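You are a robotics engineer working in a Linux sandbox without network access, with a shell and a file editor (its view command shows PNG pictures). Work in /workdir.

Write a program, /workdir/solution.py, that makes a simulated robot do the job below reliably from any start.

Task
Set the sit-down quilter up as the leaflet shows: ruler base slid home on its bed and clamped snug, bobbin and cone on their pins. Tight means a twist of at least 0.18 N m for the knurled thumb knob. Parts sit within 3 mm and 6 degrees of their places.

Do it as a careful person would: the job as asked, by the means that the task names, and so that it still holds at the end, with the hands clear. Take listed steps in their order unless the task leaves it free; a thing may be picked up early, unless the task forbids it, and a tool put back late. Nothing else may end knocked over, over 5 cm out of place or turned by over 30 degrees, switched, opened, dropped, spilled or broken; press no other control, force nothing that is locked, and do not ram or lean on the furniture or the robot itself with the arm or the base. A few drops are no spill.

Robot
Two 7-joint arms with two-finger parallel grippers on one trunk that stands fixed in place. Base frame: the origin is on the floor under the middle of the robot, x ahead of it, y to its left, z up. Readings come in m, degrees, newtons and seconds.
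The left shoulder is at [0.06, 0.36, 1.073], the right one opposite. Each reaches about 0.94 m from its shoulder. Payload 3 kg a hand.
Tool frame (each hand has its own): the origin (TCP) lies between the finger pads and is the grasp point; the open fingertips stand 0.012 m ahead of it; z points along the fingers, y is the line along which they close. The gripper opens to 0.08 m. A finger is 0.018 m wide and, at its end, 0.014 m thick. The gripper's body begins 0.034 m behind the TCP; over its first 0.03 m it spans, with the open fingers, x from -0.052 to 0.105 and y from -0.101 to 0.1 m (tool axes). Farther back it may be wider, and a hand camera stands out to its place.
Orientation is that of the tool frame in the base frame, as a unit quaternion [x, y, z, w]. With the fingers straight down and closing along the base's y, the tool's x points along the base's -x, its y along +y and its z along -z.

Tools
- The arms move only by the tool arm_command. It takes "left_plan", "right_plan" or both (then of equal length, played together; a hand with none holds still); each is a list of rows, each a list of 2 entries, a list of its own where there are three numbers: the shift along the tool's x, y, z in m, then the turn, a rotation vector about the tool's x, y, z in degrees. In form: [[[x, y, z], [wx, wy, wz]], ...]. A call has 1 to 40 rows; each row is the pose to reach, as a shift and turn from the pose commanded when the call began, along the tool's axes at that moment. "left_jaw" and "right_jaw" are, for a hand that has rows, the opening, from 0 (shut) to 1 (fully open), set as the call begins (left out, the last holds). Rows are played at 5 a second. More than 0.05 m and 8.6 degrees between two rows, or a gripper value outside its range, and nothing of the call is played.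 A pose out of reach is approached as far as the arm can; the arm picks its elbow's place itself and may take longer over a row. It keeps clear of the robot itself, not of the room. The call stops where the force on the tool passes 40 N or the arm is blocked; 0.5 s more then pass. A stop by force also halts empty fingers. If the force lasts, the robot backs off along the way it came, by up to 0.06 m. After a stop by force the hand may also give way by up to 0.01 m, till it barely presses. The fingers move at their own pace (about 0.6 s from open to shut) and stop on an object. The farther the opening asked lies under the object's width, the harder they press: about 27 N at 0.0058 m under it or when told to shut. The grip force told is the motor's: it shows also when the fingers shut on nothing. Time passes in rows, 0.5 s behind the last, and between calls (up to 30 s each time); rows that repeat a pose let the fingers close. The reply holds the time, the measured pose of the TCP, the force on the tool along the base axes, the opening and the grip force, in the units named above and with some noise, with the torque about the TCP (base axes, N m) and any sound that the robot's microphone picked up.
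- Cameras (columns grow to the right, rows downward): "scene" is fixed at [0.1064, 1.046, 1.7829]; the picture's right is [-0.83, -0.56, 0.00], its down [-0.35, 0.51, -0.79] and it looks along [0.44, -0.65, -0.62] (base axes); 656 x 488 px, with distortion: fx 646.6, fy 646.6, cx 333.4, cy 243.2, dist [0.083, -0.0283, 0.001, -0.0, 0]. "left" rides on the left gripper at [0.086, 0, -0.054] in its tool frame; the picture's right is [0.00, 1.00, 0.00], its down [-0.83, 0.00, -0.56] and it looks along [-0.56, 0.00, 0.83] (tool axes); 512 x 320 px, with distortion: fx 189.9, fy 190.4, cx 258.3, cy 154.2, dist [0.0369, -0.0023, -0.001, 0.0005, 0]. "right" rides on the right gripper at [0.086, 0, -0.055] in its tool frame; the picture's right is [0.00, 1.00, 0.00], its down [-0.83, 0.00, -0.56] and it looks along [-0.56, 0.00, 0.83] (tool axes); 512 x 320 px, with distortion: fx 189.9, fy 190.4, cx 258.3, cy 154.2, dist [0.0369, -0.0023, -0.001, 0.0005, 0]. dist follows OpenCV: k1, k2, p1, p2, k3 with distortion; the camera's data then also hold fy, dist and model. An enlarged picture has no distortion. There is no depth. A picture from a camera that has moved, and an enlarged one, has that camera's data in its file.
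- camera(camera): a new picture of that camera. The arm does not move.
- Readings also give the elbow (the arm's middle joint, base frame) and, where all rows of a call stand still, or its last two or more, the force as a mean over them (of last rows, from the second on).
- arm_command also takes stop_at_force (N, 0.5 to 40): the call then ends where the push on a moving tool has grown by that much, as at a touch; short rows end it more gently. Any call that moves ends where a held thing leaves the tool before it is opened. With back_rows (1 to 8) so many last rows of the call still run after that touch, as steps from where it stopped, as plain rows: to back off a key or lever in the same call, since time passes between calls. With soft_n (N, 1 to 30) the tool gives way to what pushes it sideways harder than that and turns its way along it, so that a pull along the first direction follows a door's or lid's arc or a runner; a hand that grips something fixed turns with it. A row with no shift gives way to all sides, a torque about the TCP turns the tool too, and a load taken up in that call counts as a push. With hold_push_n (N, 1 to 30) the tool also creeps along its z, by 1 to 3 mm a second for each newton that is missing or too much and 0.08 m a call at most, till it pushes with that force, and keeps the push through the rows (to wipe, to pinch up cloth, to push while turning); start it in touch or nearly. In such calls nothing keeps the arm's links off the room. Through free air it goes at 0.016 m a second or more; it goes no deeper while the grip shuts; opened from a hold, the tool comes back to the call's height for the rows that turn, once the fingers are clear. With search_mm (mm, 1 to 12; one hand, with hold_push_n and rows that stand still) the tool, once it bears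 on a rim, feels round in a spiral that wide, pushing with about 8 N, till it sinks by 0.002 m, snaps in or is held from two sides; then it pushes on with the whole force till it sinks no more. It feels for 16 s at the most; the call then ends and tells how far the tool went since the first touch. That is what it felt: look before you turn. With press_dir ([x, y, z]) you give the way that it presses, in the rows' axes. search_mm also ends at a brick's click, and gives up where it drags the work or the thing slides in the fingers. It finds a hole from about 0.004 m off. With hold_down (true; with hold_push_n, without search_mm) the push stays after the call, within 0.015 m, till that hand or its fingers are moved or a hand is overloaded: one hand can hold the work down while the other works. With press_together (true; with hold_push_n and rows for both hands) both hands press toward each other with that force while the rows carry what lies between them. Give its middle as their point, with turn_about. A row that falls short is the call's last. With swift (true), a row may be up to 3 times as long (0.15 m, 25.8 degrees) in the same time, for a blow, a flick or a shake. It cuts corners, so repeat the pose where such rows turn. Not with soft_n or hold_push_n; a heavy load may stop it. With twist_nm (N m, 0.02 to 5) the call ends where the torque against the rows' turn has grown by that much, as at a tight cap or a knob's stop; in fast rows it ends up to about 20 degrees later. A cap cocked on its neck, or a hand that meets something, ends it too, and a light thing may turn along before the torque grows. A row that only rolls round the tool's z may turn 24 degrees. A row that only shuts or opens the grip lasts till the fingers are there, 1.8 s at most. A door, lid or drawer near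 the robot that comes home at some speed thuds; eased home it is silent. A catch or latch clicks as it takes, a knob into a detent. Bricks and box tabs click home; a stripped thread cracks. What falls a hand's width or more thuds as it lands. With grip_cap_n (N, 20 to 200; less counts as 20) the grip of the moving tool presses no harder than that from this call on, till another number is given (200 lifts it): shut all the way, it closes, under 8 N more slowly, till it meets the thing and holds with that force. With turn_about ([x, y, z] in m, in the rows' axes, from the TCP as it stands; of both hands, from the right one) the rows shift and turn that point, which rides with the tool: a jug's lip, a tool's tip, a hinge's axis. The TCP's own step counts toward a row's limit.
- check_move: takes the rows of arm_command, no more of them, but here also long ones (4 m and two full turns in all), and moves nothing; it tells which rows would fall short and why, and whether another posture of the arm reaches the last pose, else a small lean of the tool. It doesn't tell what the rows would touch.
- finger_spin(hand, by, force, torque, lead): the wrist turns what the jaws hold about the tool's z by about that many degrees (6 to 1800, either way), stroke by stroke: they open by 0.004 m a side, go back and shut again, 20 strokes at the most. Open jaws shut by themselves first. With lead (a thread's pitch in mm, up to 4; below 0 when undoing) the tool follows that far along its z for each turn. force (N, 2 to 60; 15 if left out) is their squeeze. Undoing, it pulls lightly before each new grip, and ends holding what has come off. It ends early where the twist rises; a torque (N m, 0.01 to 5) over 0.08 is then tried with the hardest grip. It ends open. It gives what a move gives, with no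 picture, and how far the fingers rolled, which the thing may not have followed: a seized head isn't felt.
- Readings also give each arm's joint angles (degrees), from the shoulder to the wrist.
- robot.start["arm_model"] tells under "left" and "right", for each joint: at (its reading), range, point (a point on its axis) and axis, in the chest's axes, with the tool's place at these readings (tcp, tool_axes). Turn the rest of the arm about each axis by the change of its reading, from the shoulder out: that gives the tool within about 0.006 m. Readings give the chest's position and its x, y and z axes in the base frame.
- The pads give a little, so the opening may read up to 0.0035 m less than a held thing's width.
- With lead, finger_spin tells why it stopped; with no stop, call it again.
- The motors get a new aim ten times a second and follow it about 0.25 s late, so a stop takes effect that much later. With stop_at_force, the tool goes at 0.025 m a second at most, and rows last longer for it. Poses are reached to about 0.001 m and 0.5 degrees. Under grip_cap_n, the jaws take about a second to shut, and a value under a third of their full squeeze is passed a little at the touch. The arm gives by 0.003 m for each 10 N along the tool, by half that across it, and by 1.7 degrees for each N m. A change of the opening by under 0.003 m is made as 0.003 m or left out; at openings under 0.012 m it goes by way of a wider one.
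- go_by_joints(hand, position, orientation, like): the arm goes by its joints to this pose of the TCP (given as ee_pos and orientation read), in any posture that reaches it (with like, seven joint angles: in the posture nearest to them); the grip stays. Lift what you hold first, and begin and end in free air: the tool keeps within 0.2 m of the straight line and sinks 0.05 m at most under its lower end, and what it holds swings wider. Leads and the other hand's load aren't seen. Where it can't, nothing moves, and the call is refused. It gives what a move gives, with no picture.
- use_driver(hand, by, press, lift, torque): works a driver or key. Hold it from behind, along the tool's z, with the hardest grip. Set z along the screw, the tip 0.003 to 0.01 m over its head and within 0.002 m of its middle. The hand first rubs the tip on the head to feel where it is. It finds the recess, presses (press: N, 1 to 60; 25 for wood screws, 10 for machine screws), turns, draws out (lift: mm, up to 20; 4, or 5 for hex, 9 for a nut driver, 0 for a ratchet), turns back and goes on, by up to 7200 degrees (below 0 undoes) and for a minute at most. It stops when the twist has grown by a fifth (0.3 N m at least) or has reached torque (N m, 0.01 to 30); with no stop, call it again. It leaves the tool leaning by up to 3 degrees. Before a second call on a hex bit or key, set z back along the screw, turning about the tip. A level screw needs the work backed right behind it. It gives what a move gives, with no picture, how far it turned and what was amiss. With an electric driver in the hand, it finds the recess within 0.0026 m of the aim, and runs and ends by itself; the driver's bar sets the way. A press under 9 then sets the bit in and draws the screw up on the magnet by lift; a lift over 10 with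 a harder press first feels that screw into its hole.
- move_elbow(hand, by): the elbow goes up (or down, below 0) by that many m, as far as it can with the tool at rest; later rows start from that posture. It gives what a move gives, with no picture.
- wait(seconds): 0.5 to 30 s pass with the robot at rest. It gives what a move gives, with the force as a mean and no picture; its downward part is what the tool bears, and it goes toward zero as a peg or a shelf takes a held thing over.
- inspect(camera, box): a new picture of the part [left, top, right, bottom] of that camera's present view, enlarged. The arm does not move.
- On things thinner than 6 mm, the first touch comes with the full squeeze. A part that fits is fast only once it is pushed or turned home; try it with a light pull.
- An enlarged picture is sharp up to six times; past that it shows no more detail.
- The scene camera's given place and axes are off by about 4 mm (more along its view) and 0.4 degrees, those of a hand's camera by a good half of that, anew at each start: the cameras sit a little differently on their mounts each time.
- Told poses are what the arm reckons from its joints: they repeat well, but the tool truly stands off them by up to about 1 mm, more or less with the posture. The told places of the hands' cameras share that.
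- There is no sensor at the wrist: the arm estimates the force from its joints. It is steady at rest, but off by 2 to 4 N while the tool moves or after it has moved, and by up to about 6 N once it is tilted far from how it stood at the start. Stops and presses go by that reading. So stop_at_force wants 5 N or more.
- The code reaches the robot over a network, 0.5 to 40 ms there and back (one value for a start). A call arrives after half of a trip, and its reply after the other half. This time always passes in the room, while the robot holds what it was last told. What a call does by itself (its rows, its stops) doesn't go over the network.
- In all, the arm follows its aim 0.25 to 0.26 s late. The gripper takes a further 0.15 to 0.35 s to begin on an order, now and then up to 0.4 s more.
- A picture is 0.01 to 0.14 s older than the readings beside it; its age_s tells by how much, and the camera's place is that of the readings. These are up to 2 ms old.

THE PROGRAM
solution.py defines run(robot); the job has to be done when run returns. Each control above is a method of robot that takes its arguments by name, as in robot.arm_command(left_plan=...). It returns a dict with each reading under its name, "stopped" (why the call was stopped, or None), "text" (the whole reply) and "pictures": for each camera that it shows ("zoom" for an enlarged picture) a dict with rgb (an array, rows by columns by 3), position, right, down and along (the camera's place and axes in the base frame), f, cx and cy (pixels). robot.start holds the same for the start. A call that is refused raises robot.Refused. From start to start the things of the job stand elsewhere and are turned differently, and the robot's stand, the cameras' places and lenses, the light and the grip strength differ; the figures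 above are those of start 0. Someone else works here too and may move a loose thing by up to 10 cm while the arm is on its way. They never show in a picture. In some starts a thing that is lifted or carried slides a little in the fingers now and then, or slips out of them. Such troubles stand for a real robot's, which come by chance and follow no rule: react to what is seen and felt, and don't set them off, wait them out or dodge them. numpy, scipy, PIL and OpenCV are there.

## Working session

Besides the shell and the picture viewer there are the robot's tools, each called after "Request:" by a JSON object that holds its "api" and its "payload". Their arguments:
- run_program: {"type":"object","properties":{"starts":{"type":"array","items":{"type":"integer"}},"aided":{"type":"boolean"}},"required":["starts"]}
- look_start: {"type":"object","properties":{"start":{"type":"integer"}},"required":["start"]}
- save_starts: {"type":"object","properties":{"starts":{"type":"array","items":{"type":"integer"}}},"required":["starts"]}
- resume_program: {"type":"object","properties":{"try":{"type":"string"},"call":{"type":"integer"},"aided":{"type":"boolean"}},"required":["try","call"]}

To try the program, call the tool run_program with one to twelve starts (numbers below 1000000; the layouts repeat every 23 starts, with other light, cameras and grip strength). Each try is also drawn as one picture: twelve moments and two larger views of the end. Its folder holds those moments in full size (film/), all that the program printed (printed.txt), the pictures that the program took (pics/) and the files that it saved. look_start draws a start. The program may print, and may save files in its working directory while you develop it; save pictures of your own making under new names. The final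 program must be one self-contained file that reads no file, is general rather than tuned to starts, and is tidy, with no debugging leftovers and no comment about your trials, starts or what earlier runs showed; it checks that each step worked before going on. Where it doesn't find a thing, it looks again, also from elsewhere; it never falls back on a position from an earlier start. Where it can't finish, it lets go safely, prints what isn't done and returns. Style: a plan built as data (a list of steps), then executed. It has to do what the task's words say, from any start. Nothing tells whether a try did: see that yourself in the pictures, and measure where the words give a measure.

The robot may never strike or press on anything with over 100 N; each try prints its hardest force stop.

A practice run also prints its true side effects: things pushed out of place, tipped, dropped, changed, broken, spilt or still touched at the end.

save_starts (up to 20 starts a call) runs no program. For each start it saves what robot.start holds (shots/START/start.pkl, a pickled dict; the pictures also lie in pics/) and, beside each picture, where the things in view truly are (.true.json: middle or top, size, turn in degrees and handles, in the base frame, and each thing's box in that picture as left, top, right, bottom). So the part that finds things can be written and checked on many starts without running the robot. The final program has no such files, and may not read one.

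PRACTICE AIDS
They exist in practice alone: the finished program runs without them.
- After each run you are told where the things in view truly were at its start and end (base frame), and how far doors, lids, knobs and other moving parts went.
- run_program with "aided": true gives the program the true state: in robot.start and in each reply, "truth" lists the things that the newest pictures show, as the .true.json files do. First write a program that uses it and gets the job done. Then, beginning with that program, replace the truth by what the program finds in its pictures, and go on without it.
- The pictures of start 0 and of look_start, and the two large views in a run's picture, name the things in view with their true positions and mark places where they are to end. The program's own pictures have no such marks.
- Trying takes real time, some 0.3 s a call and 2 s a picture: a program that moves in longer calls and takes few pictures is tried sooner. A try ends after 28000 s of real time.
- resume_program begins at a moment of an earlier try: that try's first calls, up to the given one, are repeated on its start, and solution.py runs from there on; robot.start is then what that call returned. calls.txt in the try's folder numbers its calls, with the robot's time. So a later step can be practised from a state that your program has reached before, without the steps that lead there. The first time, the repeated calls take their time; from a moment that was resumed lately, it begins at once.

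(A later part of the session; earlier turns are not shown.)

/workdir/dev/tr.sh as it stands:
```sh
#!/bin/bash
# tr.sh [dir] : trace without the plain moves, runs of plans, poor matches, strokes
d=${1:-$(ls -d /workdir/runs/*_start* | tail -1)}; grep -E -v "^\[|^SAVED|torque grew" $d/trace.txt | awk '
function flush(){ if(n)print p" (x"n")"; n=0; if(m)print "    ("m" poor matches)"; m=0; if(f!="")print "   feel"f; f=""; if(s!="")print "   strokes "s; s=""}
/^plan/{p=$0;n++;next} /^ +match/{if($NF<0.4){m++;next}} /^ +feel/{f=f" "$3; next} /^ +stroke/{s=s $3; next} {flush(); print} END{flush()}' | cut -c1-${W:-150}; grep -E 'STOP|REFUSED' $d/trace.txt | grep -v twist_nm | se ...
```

Request:
{"api": "run_program", "payload": {"starts": [12,13,14,15,16,17]}}

```text
start 12: the program ran to its end; ended at 288 s after 185 calls; force stops 0; side effects: none; picture: runs/061_start12/film.png
truly, at the start (base frame, m): slotted ruler base middle [0.771, 0.41, 0.783], turned 88.0 degrees; clamp jaw middle [0.752, 0.227, 0.761], turned -102.0 degrees; thrust washer middle [0.738, 0.161, 0.758], turned -102.0 degrees; brass bobbin middle [0.674, 0.02, 0.745], turned 105.0 degrees; quilting thread cone middle [0.693, -0.355, 0.79], turned -160.0 degrees; knurled thumb knob middle [0.728, 0.111, 0.772], turned -102.0 degrees
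truly, at the end (base frame, m): slotted ruler base middle [0.843, 0.099, 0.842], turned -90.0 degrees; clamp jaw middle [0.632, 0.098, 0.745], turned -95.0 degrees; thrust washer middle [0.738, 0.161, 0.758], turned -102.0 degrees; brass bobbin middle [0.674, 0.02, 0.745], turned 105.0 degrees; quilting thread cone middle [0.693, -0.355, 0.79], turned -160.0 degrees; knurled thumb knob middle [0.611, 0.157, 0.754], turned -125.0 degrees; black plug middle [0.658, -0.508, 0.747], turned 90.0 degrees; black plug middle [0.658, -0.592, 0.747], turned 90.0 degrees
cpu 53 Stopped: no hand can bring the clamp jaw to its place. Not done: put the clamp jaw on its rods; put the washer on the stud; put the knob on the stud; tighten the knob; set the clamp jaw straight; see

start 13: the program ran to its end; ended at 1183 s after 657 calls; force stops 0; side effects: none; picture: runs/061_start13/film.png
truly, at the start (base frame, m): slotted ruler base middle [0.787, 0.332, 0.783], turned 123.0 degrees; clamp jaw middle [0.737, 0.052, 0.761], turned -127.0 degrees; thrust washer middle [0.697, -0.002, 0.758], turned -127.0 degrees; brass bobbin middle [0.744, -0.146, 0.745], turned -66.0 degrees; quilting thread cone middle [0.776, -0.449, 0.79], turned -176.0 degrees; knurled thumb knob middle [0.666, -0.044, 0.772], turned -127.0 degrees
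truly, at the end (base frame, m): slotted ruler base middle [0.842, -0.001, 0.842], turned -91.0 degrees; clamp jaw middle [0.784, -0.029, 0.836], turned -91.0 degrees; thrust washer middle [0.776, -0.03, 0.811], turned 89.0 degrees; brass bobbin middle [0.675, -0.21, 0.779], turned -96.0 degrees; quilting thread cone middle [0.68, -0.294, 0.812], turned -172.0 degrees; knurled thumb knob middle [0.749, -0.03, 0.812], turned -91.0 degrees
cpu 82 The quilter is set up.

start 14: the program ran to its end; ended at 1205 s after 659 calls; force stops 0; side effects: none; picture: runs/061_start14/film.png
truly, at the start (base frame, m): slotted ruler base middle [0.703, 0.547, 0.783], turned 107.0 degrees; clamp jaw middle [0.645, 0.338, 0.761], turned -86.0 degrees; thrust washer middle [0.65, 0.271, 0.758], turned -86.0 degrees; brass bobbin middle [0.656, 0.127, 0.745], turned 20.0 degrees; quilting thread cone middle [0.817, -0.161, 0.79], turned -175.0 degrees; knurled thumb knob middle [0.654, 0.219, 0.772], turned -86.0 degrees
truly, at the end (base frame, m): slotted ruler base middle [0.792, 0.249, 0.842], turned -90.0 degrees; clamp jaw middle [0.734, 0.219, 0.836], turned -90.0 degrees; thrust washer middle [0.727, 0.219, 0.811], turned 90.0 degrees; brass bobbin middle [0.625, 0.04, 0.779], turned 19.0 degrees; quilting thread cone middle [0.63, -0.045, 0.812], turned -178.0 degrees; knurled thumb knob middle [0.7, 0.219, 0.812], turned -90.0 degrees; yellow plug middle [0.606, -0.508, 0.747], turned 90.0 degrees; black plug middle [0.608, -0.442, 0.747], turned 90.0 degrees
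cpu 176 The quilter is set up.

start 15: the program ran to its end; ended at 1327 s after 703 calls; force stops 0; side effects: none; picture: runs/061_start15/film.png
truly, at the start (base frame, m): slotted ruler base middle [0.69, 0.287, 0.783], turned 78.0 degrees; clamp jaw middle [0.598, 0.015, 0.761], turned -89.0 degrees; thrust washer middle [0.599, -0.052, 0.758], turned -89.0 degrees; brass bobbin middle [0.672, -0.141, 0.745], turned 18.0 degrees; quilting thread cone middle [0.68, -0.484, 0.79], turned -60.0 degrees; knurled thumb knob middle [0.599, -0.104, 0.772], turned -89.0 degrees
truly, at the end (base frame, m): slotted ruler base middle [0.792, -0.001, 0.842], turned -90.0 degrees; clamp jaw middle [0.734, -0.03, 0.836], turned -90.0 degrees; thrust washer middle [0.726, -0.032, 0.811], turned -90.0 degrees; brass bobbin middle [0.626, -0.21, 0.779], turned -37.0 degrees; quilting thread cone middle [0.63, -0.295, 0.812], turned -61.0 degrees; knurled thumb knob middle [0.699, -0.032, 0.812], turned -90.0 degrees; black plug middle [0.608, -0.608, 0.747], turned 90.0 degrees
cpu 134 The quilter is set up.

start 16: the program ran to its end; ended at 1356 s after 731 calls; force stops 0; side effects: none; picture: runs/061_start16/film.png
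truly, at the start (base frame, m): slotted ruler base middle [0.764, 0.238, 0.783], turned 106.0 degrees; clamp jaw middle [0.685, -0.006, 0.761], turned -95.0 degrees; thrust washer middle [0.679, -0.073, 0.758], turned -95.0 degrees; brass bobbin middle [0.849, -0.004, 0.745], turned 127.0 degrees; quilting thread cone middle [0.583, -0.195, 0.79], turned -29.0 degrees; knurled thumb knob middle [0.674, -0.124, 0.772], turned -95.0 degrees
truly, at the end (base frame, m): slotted ruler base middle [0.792, -0.051, 0.842], turned -90.0 degrees; clamp jaw middle [0.734, -0.08, 0.836], turned -90.0 degrees; thrust washer middle [0.727, -0.082, 0.811], turned 90.0 degrees; brass bobbin middle [0.625, -0.26, 0.779], turned 126.0 degrees; quilting thread cone middle [0.63, -0.345, 0.812], turned -29.0 degrees; knurled thumb knob middle [0.7, -0.082, 0.812], turned -90.0 degrees; black plug middle [0.608, -0.658, 0.747], turned 90.0 degrees
cpu 157 The quilter is set up.

start 17: the program ran to its end; ended at 564 s after 385 calls; force stops 0; side effects: none; picture: runs/061_start17/film.png
truly, at the start (base frame, m): slotted ruler base middle [0.751, 0.271, 0.783], turned 91.0 degrees; clamp jaw middle [0.605, 0.046, 0.761], turned -87.0 degrees; thrust washer middle [0.608, -0.02, 0.758], turned -87.0 degrees; brass bobbin middle [0.691, -0.051, 0.745], turned 32.0 degrees; quilting thread cone middle [0.829, -0.489, 0.79], turned 141.0 degrees; knurled thumb knob middle [0.611, -0.072, 0.772], turned -87.0 degrees
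truly, at the end (base frame, m): slotted ruler base middle [0.793, -0.051, 0.842], turned -90.0 degrees; clamp jaw middle [0.733, -0.079, 0.836], turned -91.0 degrees; thrust washer middle [0.71, -0.082, 0.811], turned 88.0 degrees; brass bobbin middle [0.6, -0.151, 0.745], turned 21.0 degrees; quilting thread cone middle [0.829, -0.489, 0.79], turned 141.0 degrees; knurled thumb knob middle [0.614, -0.073, 0.762], turned -22.0 degrees; black plug middle [0.608, -0.658, 0.747], turned 90.0 degrees
cpu 91 Stopped: no hand can bring the knob to its place. Not done: put the knob on the stud; tighten the knob; set the clamp jaw straight; see that the ruler base is still home; put the bobbin on its pin; pu
```

```bash
cd /workdir/dev; W=150 ./tr.sh ../runs/061_start12 | tail -50; echo; echo ======; W=150 ./tr.sh ../runs/061_start17 | awk '/STEP clear/{f=1} f' | tail -90
```

```text
    match knob [0.726 0.11  0.768] 0.748 0.54
    match knob [0.726 0.11  0.768] 0.74 0.58
    match knob [0.726 0.11  0.768] 0.748 0.53
    match bobbin [0.673 0.019 0.751] 0.74 0.9
    match bobbin [0.673 0.019 0.751] 0.74 0.87
STEP clear the way
plan knob left 1.46 1 [[0.94, 0.0, -0.34], [-0.28, 0.2, -0.94]] (x7)
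park knob [-0.22 -0.    0.  ] 1.46
plan knob left 1.46 1 [[0.94, 0.0, -0.34], [-0.28, 0.2, -0.94]] (x1)
  close knob 0.83 0.93 [ 0.0005 -0.0009  0.0005]
  close knob 0.75 0.94 [-0.0001  0.0001  0.0003]
  hold knob 0.70 [-0.   0.1 -0. ] [-0.  0.  0.] 0.68 [1.5 0.1 1. ] [0.  4.5 0. ]
  hold knob 0.47 [ 0.1 -0.   0.1] [-0. -0. -0.] 0.72 [ 0.7 -0.1  0.5] [ 0. -0. -0.]
  confirm knob 0.76 0.78 [-0.1 -0.8  0.3] [-0.2  2.  -0.1]
plan clamp jaw left 1.19 1 [[-0.0, 0.0, -1.0], [0.0, 0.0, -1.0]] (x7)
park clamp jaw [-0.22 -0.1   0.  ] 1.19
plan clamp jaw left 1.19 1 [[-0.0, 0.0, -1.0], [0.0, 0.0, -1.0]] (x1)
  close clamp jaw 1.0 1.0 [ 0.0019 -0.0005 -0.0006]
  close clamp jaw 1.0 1.0 [ 0.0003 -0.0001 -0.0006]
  hold clamp jaw 0.99 [-0.2 -0.  -0.2] [ 0. -0.  0.] 0.98 [-0.3 -0.1 -0.3] [0.  0.1 0.2]
       ['stopped (left hand): the held thing left the tool; the commanded pose is now the measured one']
TROUBLE the left arm was stopped on its way (stopped (left hand): the held thing left the tool; the commanded pose is now the measured one)
plan bobbin right 0.47 6 [[-0.0, 0.0, -1.0], [0.0, 0.0, -1.0]] (x3)
    match clamp jaw [0.638 0.093 0.745] 0.74 0.8
    (2 poor matches)
    match clamp jaw [0.637 0.099 0.751] 0.74 0.81
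    (14 poor matches)
  examined clamp jaw 0.94 [0.632 0.097 0.744] 0 -0.0012
plan washer left 1.91 4 [[0.45, -0.12, -0.88], [0.88, -0.0, -0.47]] (x1)
STEP put the ruler base on the bed
plan ruler base left 0.37 1 [[-0.0, -0.0, -1.0], [0.0, 0.0, -1.0]] (x1)
  close ruler base 0.97 0.77 [ 0.0005  0.0001 -0.0009]
  close ruler base 0.97 0.82 [ 0.     -0.0003 -0.0002]
    match ruler base [0.588 0.438 0.746] 0.74 0.67
    (1 poor matches)
  needle 0.97 [ 0.2364  0.3309 -0.    ]
  plate 0.92 [-0.3446  0.5663  0.0669] [-0.0286 -0.033   0.7419] [ -0.6673 155.0926 143.1262]
  fingertip [-0.0471 -0.0256  0.003 ] 0.01
STEP slide the ruler base home
  needle 0.94 [-0.2747  0.2622  0.    ]
  plate 0.9 [ 0.0488 -0.3683 -0.    ] [ 0.     -0.      0.0847] [  0.3235 -35.2305 140.    ]
STEP put the clamp jaw on its rods
TROUBLE no hand can bring the clamp jaw to its place
TROUBLE no hand can bring the clamp jaw to its place
TROUBLE no hand can bring the clamp jaw to its place
TROUBLE no hand can bring the clamp jaw to its place
TROUBLE no hand can bring the clamp jaw to its place
TROUBLE no hand can bring the clamp jaw to its place
Stopped: no hand can bring the clamp jaw to its place. Not done: put the clamp jaw on its rods; put the washer on the stud; put the knob on the stud; 
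[66] go_ l0 t108 [0.6178,0.0938,0.8027] F[1.0,0.3,-0.8]  (left hand): the held thing left the tool; the commanded pose is now the measured one

======
STEP clear the way
plan knob right 1.98 1 [[0.24, 0.91, -0.34], [-0.12, -0.32, -0.94]] (x7)
park knob [-0.17 -0.08  0.01] 1.98
plan knob right 1.98 1 [[0.24, 0.91, -0.34], [-0.12, -0.32, -0.94]] (x1)
  close knob 0.64 0.86 [-0.0008  0.0022  0.0005]
  close knob 0.66 0.9 [ 0.0001 -0.0007  0.0008]
  hold knob 0.41 [ 0. -0.  0.] [0. 0. 0.] 0.63 [ 1.8 -0.2  0.7] [ 0.   3.4 -0. ]
  hold knob 0.71 [-0.1 -0.  -0.1] [0. 0. 0.] 0.75 [ 0.1  0.  -0.7] [ 0.  -0.7  0. ]
  confirm knob 0.82 0.89 [ 1.7 -0.9  0.8] [-0.3  2.2 -0.2]
plan bobbin right 1.14 1 [[0.26, 0.0, -0.97], [0.26, -0.0, -0.97]] (x3)
park bobbin [-0.18 -0.16  0.  ] 1.14
plan bobbin right 1.14 1 [[0.26, 0.0, -0.97], [0.26, -0.0, -0.97]] (x1)
  close bobbin 0.86 1.0 [ 0.0005 -0.     -0.0001]
  close bobbin 0.91 1.0 [ 0.0007  0.     -0.0008]
  hold bobbin 0.94 [ 0.2 -0.   0.2] [-0. -0.  0.] 0.95 [ 0.9 -0.1 -0.3] [-0.1  0.1  0. ]
  hold bobbin 0.78 [ 0.1 -0.1  0.1] [ 0. -0. -0.] 0.98 [ 1.3 -0.3 -0.7] [ 0.1  0.4 -0. ]
  confirm bobbin 0.95 1.0 [-0.3  0.5 -0.1] [-0.   0.3  0. ]
plan clamp jaw left 1.5 1 [[-0.0, 0.0, -1.0], [0.0, 0.0, -1.0]] (x5)
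park clamp jaw [-0.18  0.04  0.02] 1.5
plan clamp jaw left 1.5 1 [[-0.0, 0.0, -1.0], [0.0, 0.0, -1.0]] (x1)
  close clamp jaw 0.99 1.0 [ 0.0017 -0.0004 -0.001 ]
  close clamp jaw 1.0 1.0 [ 0.0001 -0.0001 -0.0003]
       ['stopped in row 5 (left hand): the held thing left the tool; the commanded pose is now the measured one']
TROUBLE the left hand did not get through (stopped in row 5 (left hand): the held thing left the tool; the commanded pose is now the measured one)
plan bobbin right 0.37 6 [[0.0, 0.0, -1.0], [0.0, 0.0, -1.0]] (x3)
    (1 poor matches)
    match clamp jaw [0.605 0.047 0.745] 0.748 0.5
    match clamp jaw [0.605 0.047 0.745] 0.756 1.0
plan clamp jaw left 1.5 1 [[-0.0, 0.0, -1.0], [0.0, 0.0, -1.0]] (x4)
    (6 poor matches)
park clamp jaw [-0.18  0.04  0.02] 1.5
plan clamp jaw left 1.5 1 [[-0.0, 0.0, -1.0], [0.0, 0.0, -1.0]] (x1)
  close clamp jaw 1.0 1.0 [ 0.001   0.     -0.0009]
  close clamp jaw 1.0 1.0 [ 0.0001 -0.0001 -0.0005]
  hold clamp jaw 0.85 [-0.  -0.1 -0. ] [ 0.   0.  -0.1] 0.99 [ 0.2 -0.2 -0.5] [ 0.2  0.4 -0.3]
  hold clamp jaw 0.93 [-0.2 -0.2 -0.2] [ 0.   0.  -0.1] 0.99 [-0.  -0.3 -0.5] [ 0.1  0.3 -0.2]
  confirm clamp jaw 0.97 1.0 [-0.5 -0.2 -0.8] [-0.7 -0.3  0. ]
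plan washer right 1.05 4 [[0.33, -0.33, -0.88], [0.88, -0.12, -0.45]] (x2)
STEP put the ruler base on the bed
plan ruler base left 0.38 1 [[-0.0, -0.0, -1.0], [0.0, 0.0, -1.0]] (x1)
  close ruler base 0.97 0.75 [ 0.0012 -0.     -0.0012]
  close ruler base 0.94 0.79 [ 0.0001 -0.0002 -0.0003]
    match ruler base [0.538 0.288 0.746] 0.74 0.69
    (1 poor matches)
  needle 1.0 [-0.7872  0.4727 -0.    ]
  plate 0.9 [-1.8769 -1.4597 -0.3902] [-0.0077  0.2408  0.0155] [ -1.1757 153.1301 142.3612]
  fingertip [-0.045  -0.0244  0.0027] 0.01
STEP slide the ruler base home
  needle 0.85 [-0.5417 -0.0735  0.    ]
  plate 0.85 [-0.0749 -0.9883 -0.    ] [ 0.     -0.     -0.1181] [  0.4669 -35.5149 140.    ]
STEP put the clamp jaw on its rods
plan clamp jaw right 1.11 4 [[-0.13, -0.11, -0.98], [0.98, -0.0, -0.17]] (x1)
  sight 2 0.85 [1.9 1.  0.9] [-0.    0.   -0.01]
  close clamp jaw 1.0 1.0 [-0.0009 -0.0006 -0.0007]
  close clamp jaw 1.0 1.0 [-0.0001 -0.     -0.0001]
  hold clamp jaw 0.90 [-0.2 -0.  -0.2] [0. 0. 0.] 0.99 [-0.5 -0.  -0.2] [0.2 0.  0.1]
  hold clamp jaw 0.23 [ 0. -0. -0.] [ 0. -0. -0.] 0.86 [ 0.5 -0.1  3.1] [ 0.  -0.5 -0.1]
   feel 0.7 0.7 0.5 -0.2 -0.1 -0.5 0.3 -0.2 -0.4 -0.7 -1.1 -1.4 -1.0 -0.7 -0.6 -0.8 -0.4 -0.5 -0.6
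  confirm clamp jaw 1.0 0.94 [ 0.3  0.3 -0.4] [-1.5 -1.  -0.3]
STEP put the washer on the stud
plan washer right 1.1 6 [[0.23, -0.41, -0.88], [0.88, -0.12, -0.45]] (x1)
  sight 2 0.94 [ 1.8  1.8 -1.1] [ 0.   -0.    0.04]
  close washer 0.98 0.99 [ 0.0001 -0.0005 -0.0009]
  close washer 0.71 0.98 [-0.0003  0.0003  0.0004]
  hold washer 0.14 [ 0. -0.  0.] [ 0.  0. -0.] 0.62 [ 0.1  0.  -0.3] [-0.   2.4  0. ]
  hold washer 0.68 [ 0.2 -0.   0.2] [-0.  0.  0.] 0.66 [0.1 0.  0.4] [-0.   0.1  0. ]
   feel 1.3 -0.2 0.4 -0.5 0.4 -0.1 -0.6 -0.6
  confirm washer 1.0 0.98 [-1.1  0.3 -0.2] [-0.1 -0.7  0. ]
STEP put the knob on the stud
plan knob right 0.81 1 [[0.23, 0.64, -0.73], [0.68, -0.0, -0.73]] (x1)
  sight 2 0.79 [2.3 0.2 0.4] [-0.  0. -0.]
  close knob 0.49 0.76 [-0.0002 -0.0029 -0.    ]
    (2 poor matches)
    match knob [ 0.611 -0.072  0.762] 0.74 0.54
    match knob [ 0.611 -0.072  0.762] 0.748 0.72
    (3 poor matches)
    match knob [0.618 0.022 0.766] 0.74 0.4
    (6 poor matches)
    match knob [ 0.618 -0.066  0.766] 0.74 0.73
    match knob [ 0.618 -0.066  0.766] 0.748 0.61
    (6 poor matches)
  examined knob 0.53 [ 0.613 -0.076  0.76 ] 0 0.006
TROUBLE no hand can bring the knob to its place
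TROUBLE no hand can bring the knob to its place
TROUBLE no hand can bring the knob to its place
TROUBLE no hand can bring the knob to its place
TROUBLE no hand can bring the knob to its place
TROUBLE no hand can bring the knob to its place
Stopped: no hand can bring the knob to its place. Not done: put the knob on the stud; tighten the knob; set the clamp jaw straight; see that the ruler
[84] arm l5 t135 [0.6245,0.0476,0.7838] F[0.38,0.0,-1.15]  in row 5 (left hand): the held thing left the tool; the commanded pose is now the measured one
```

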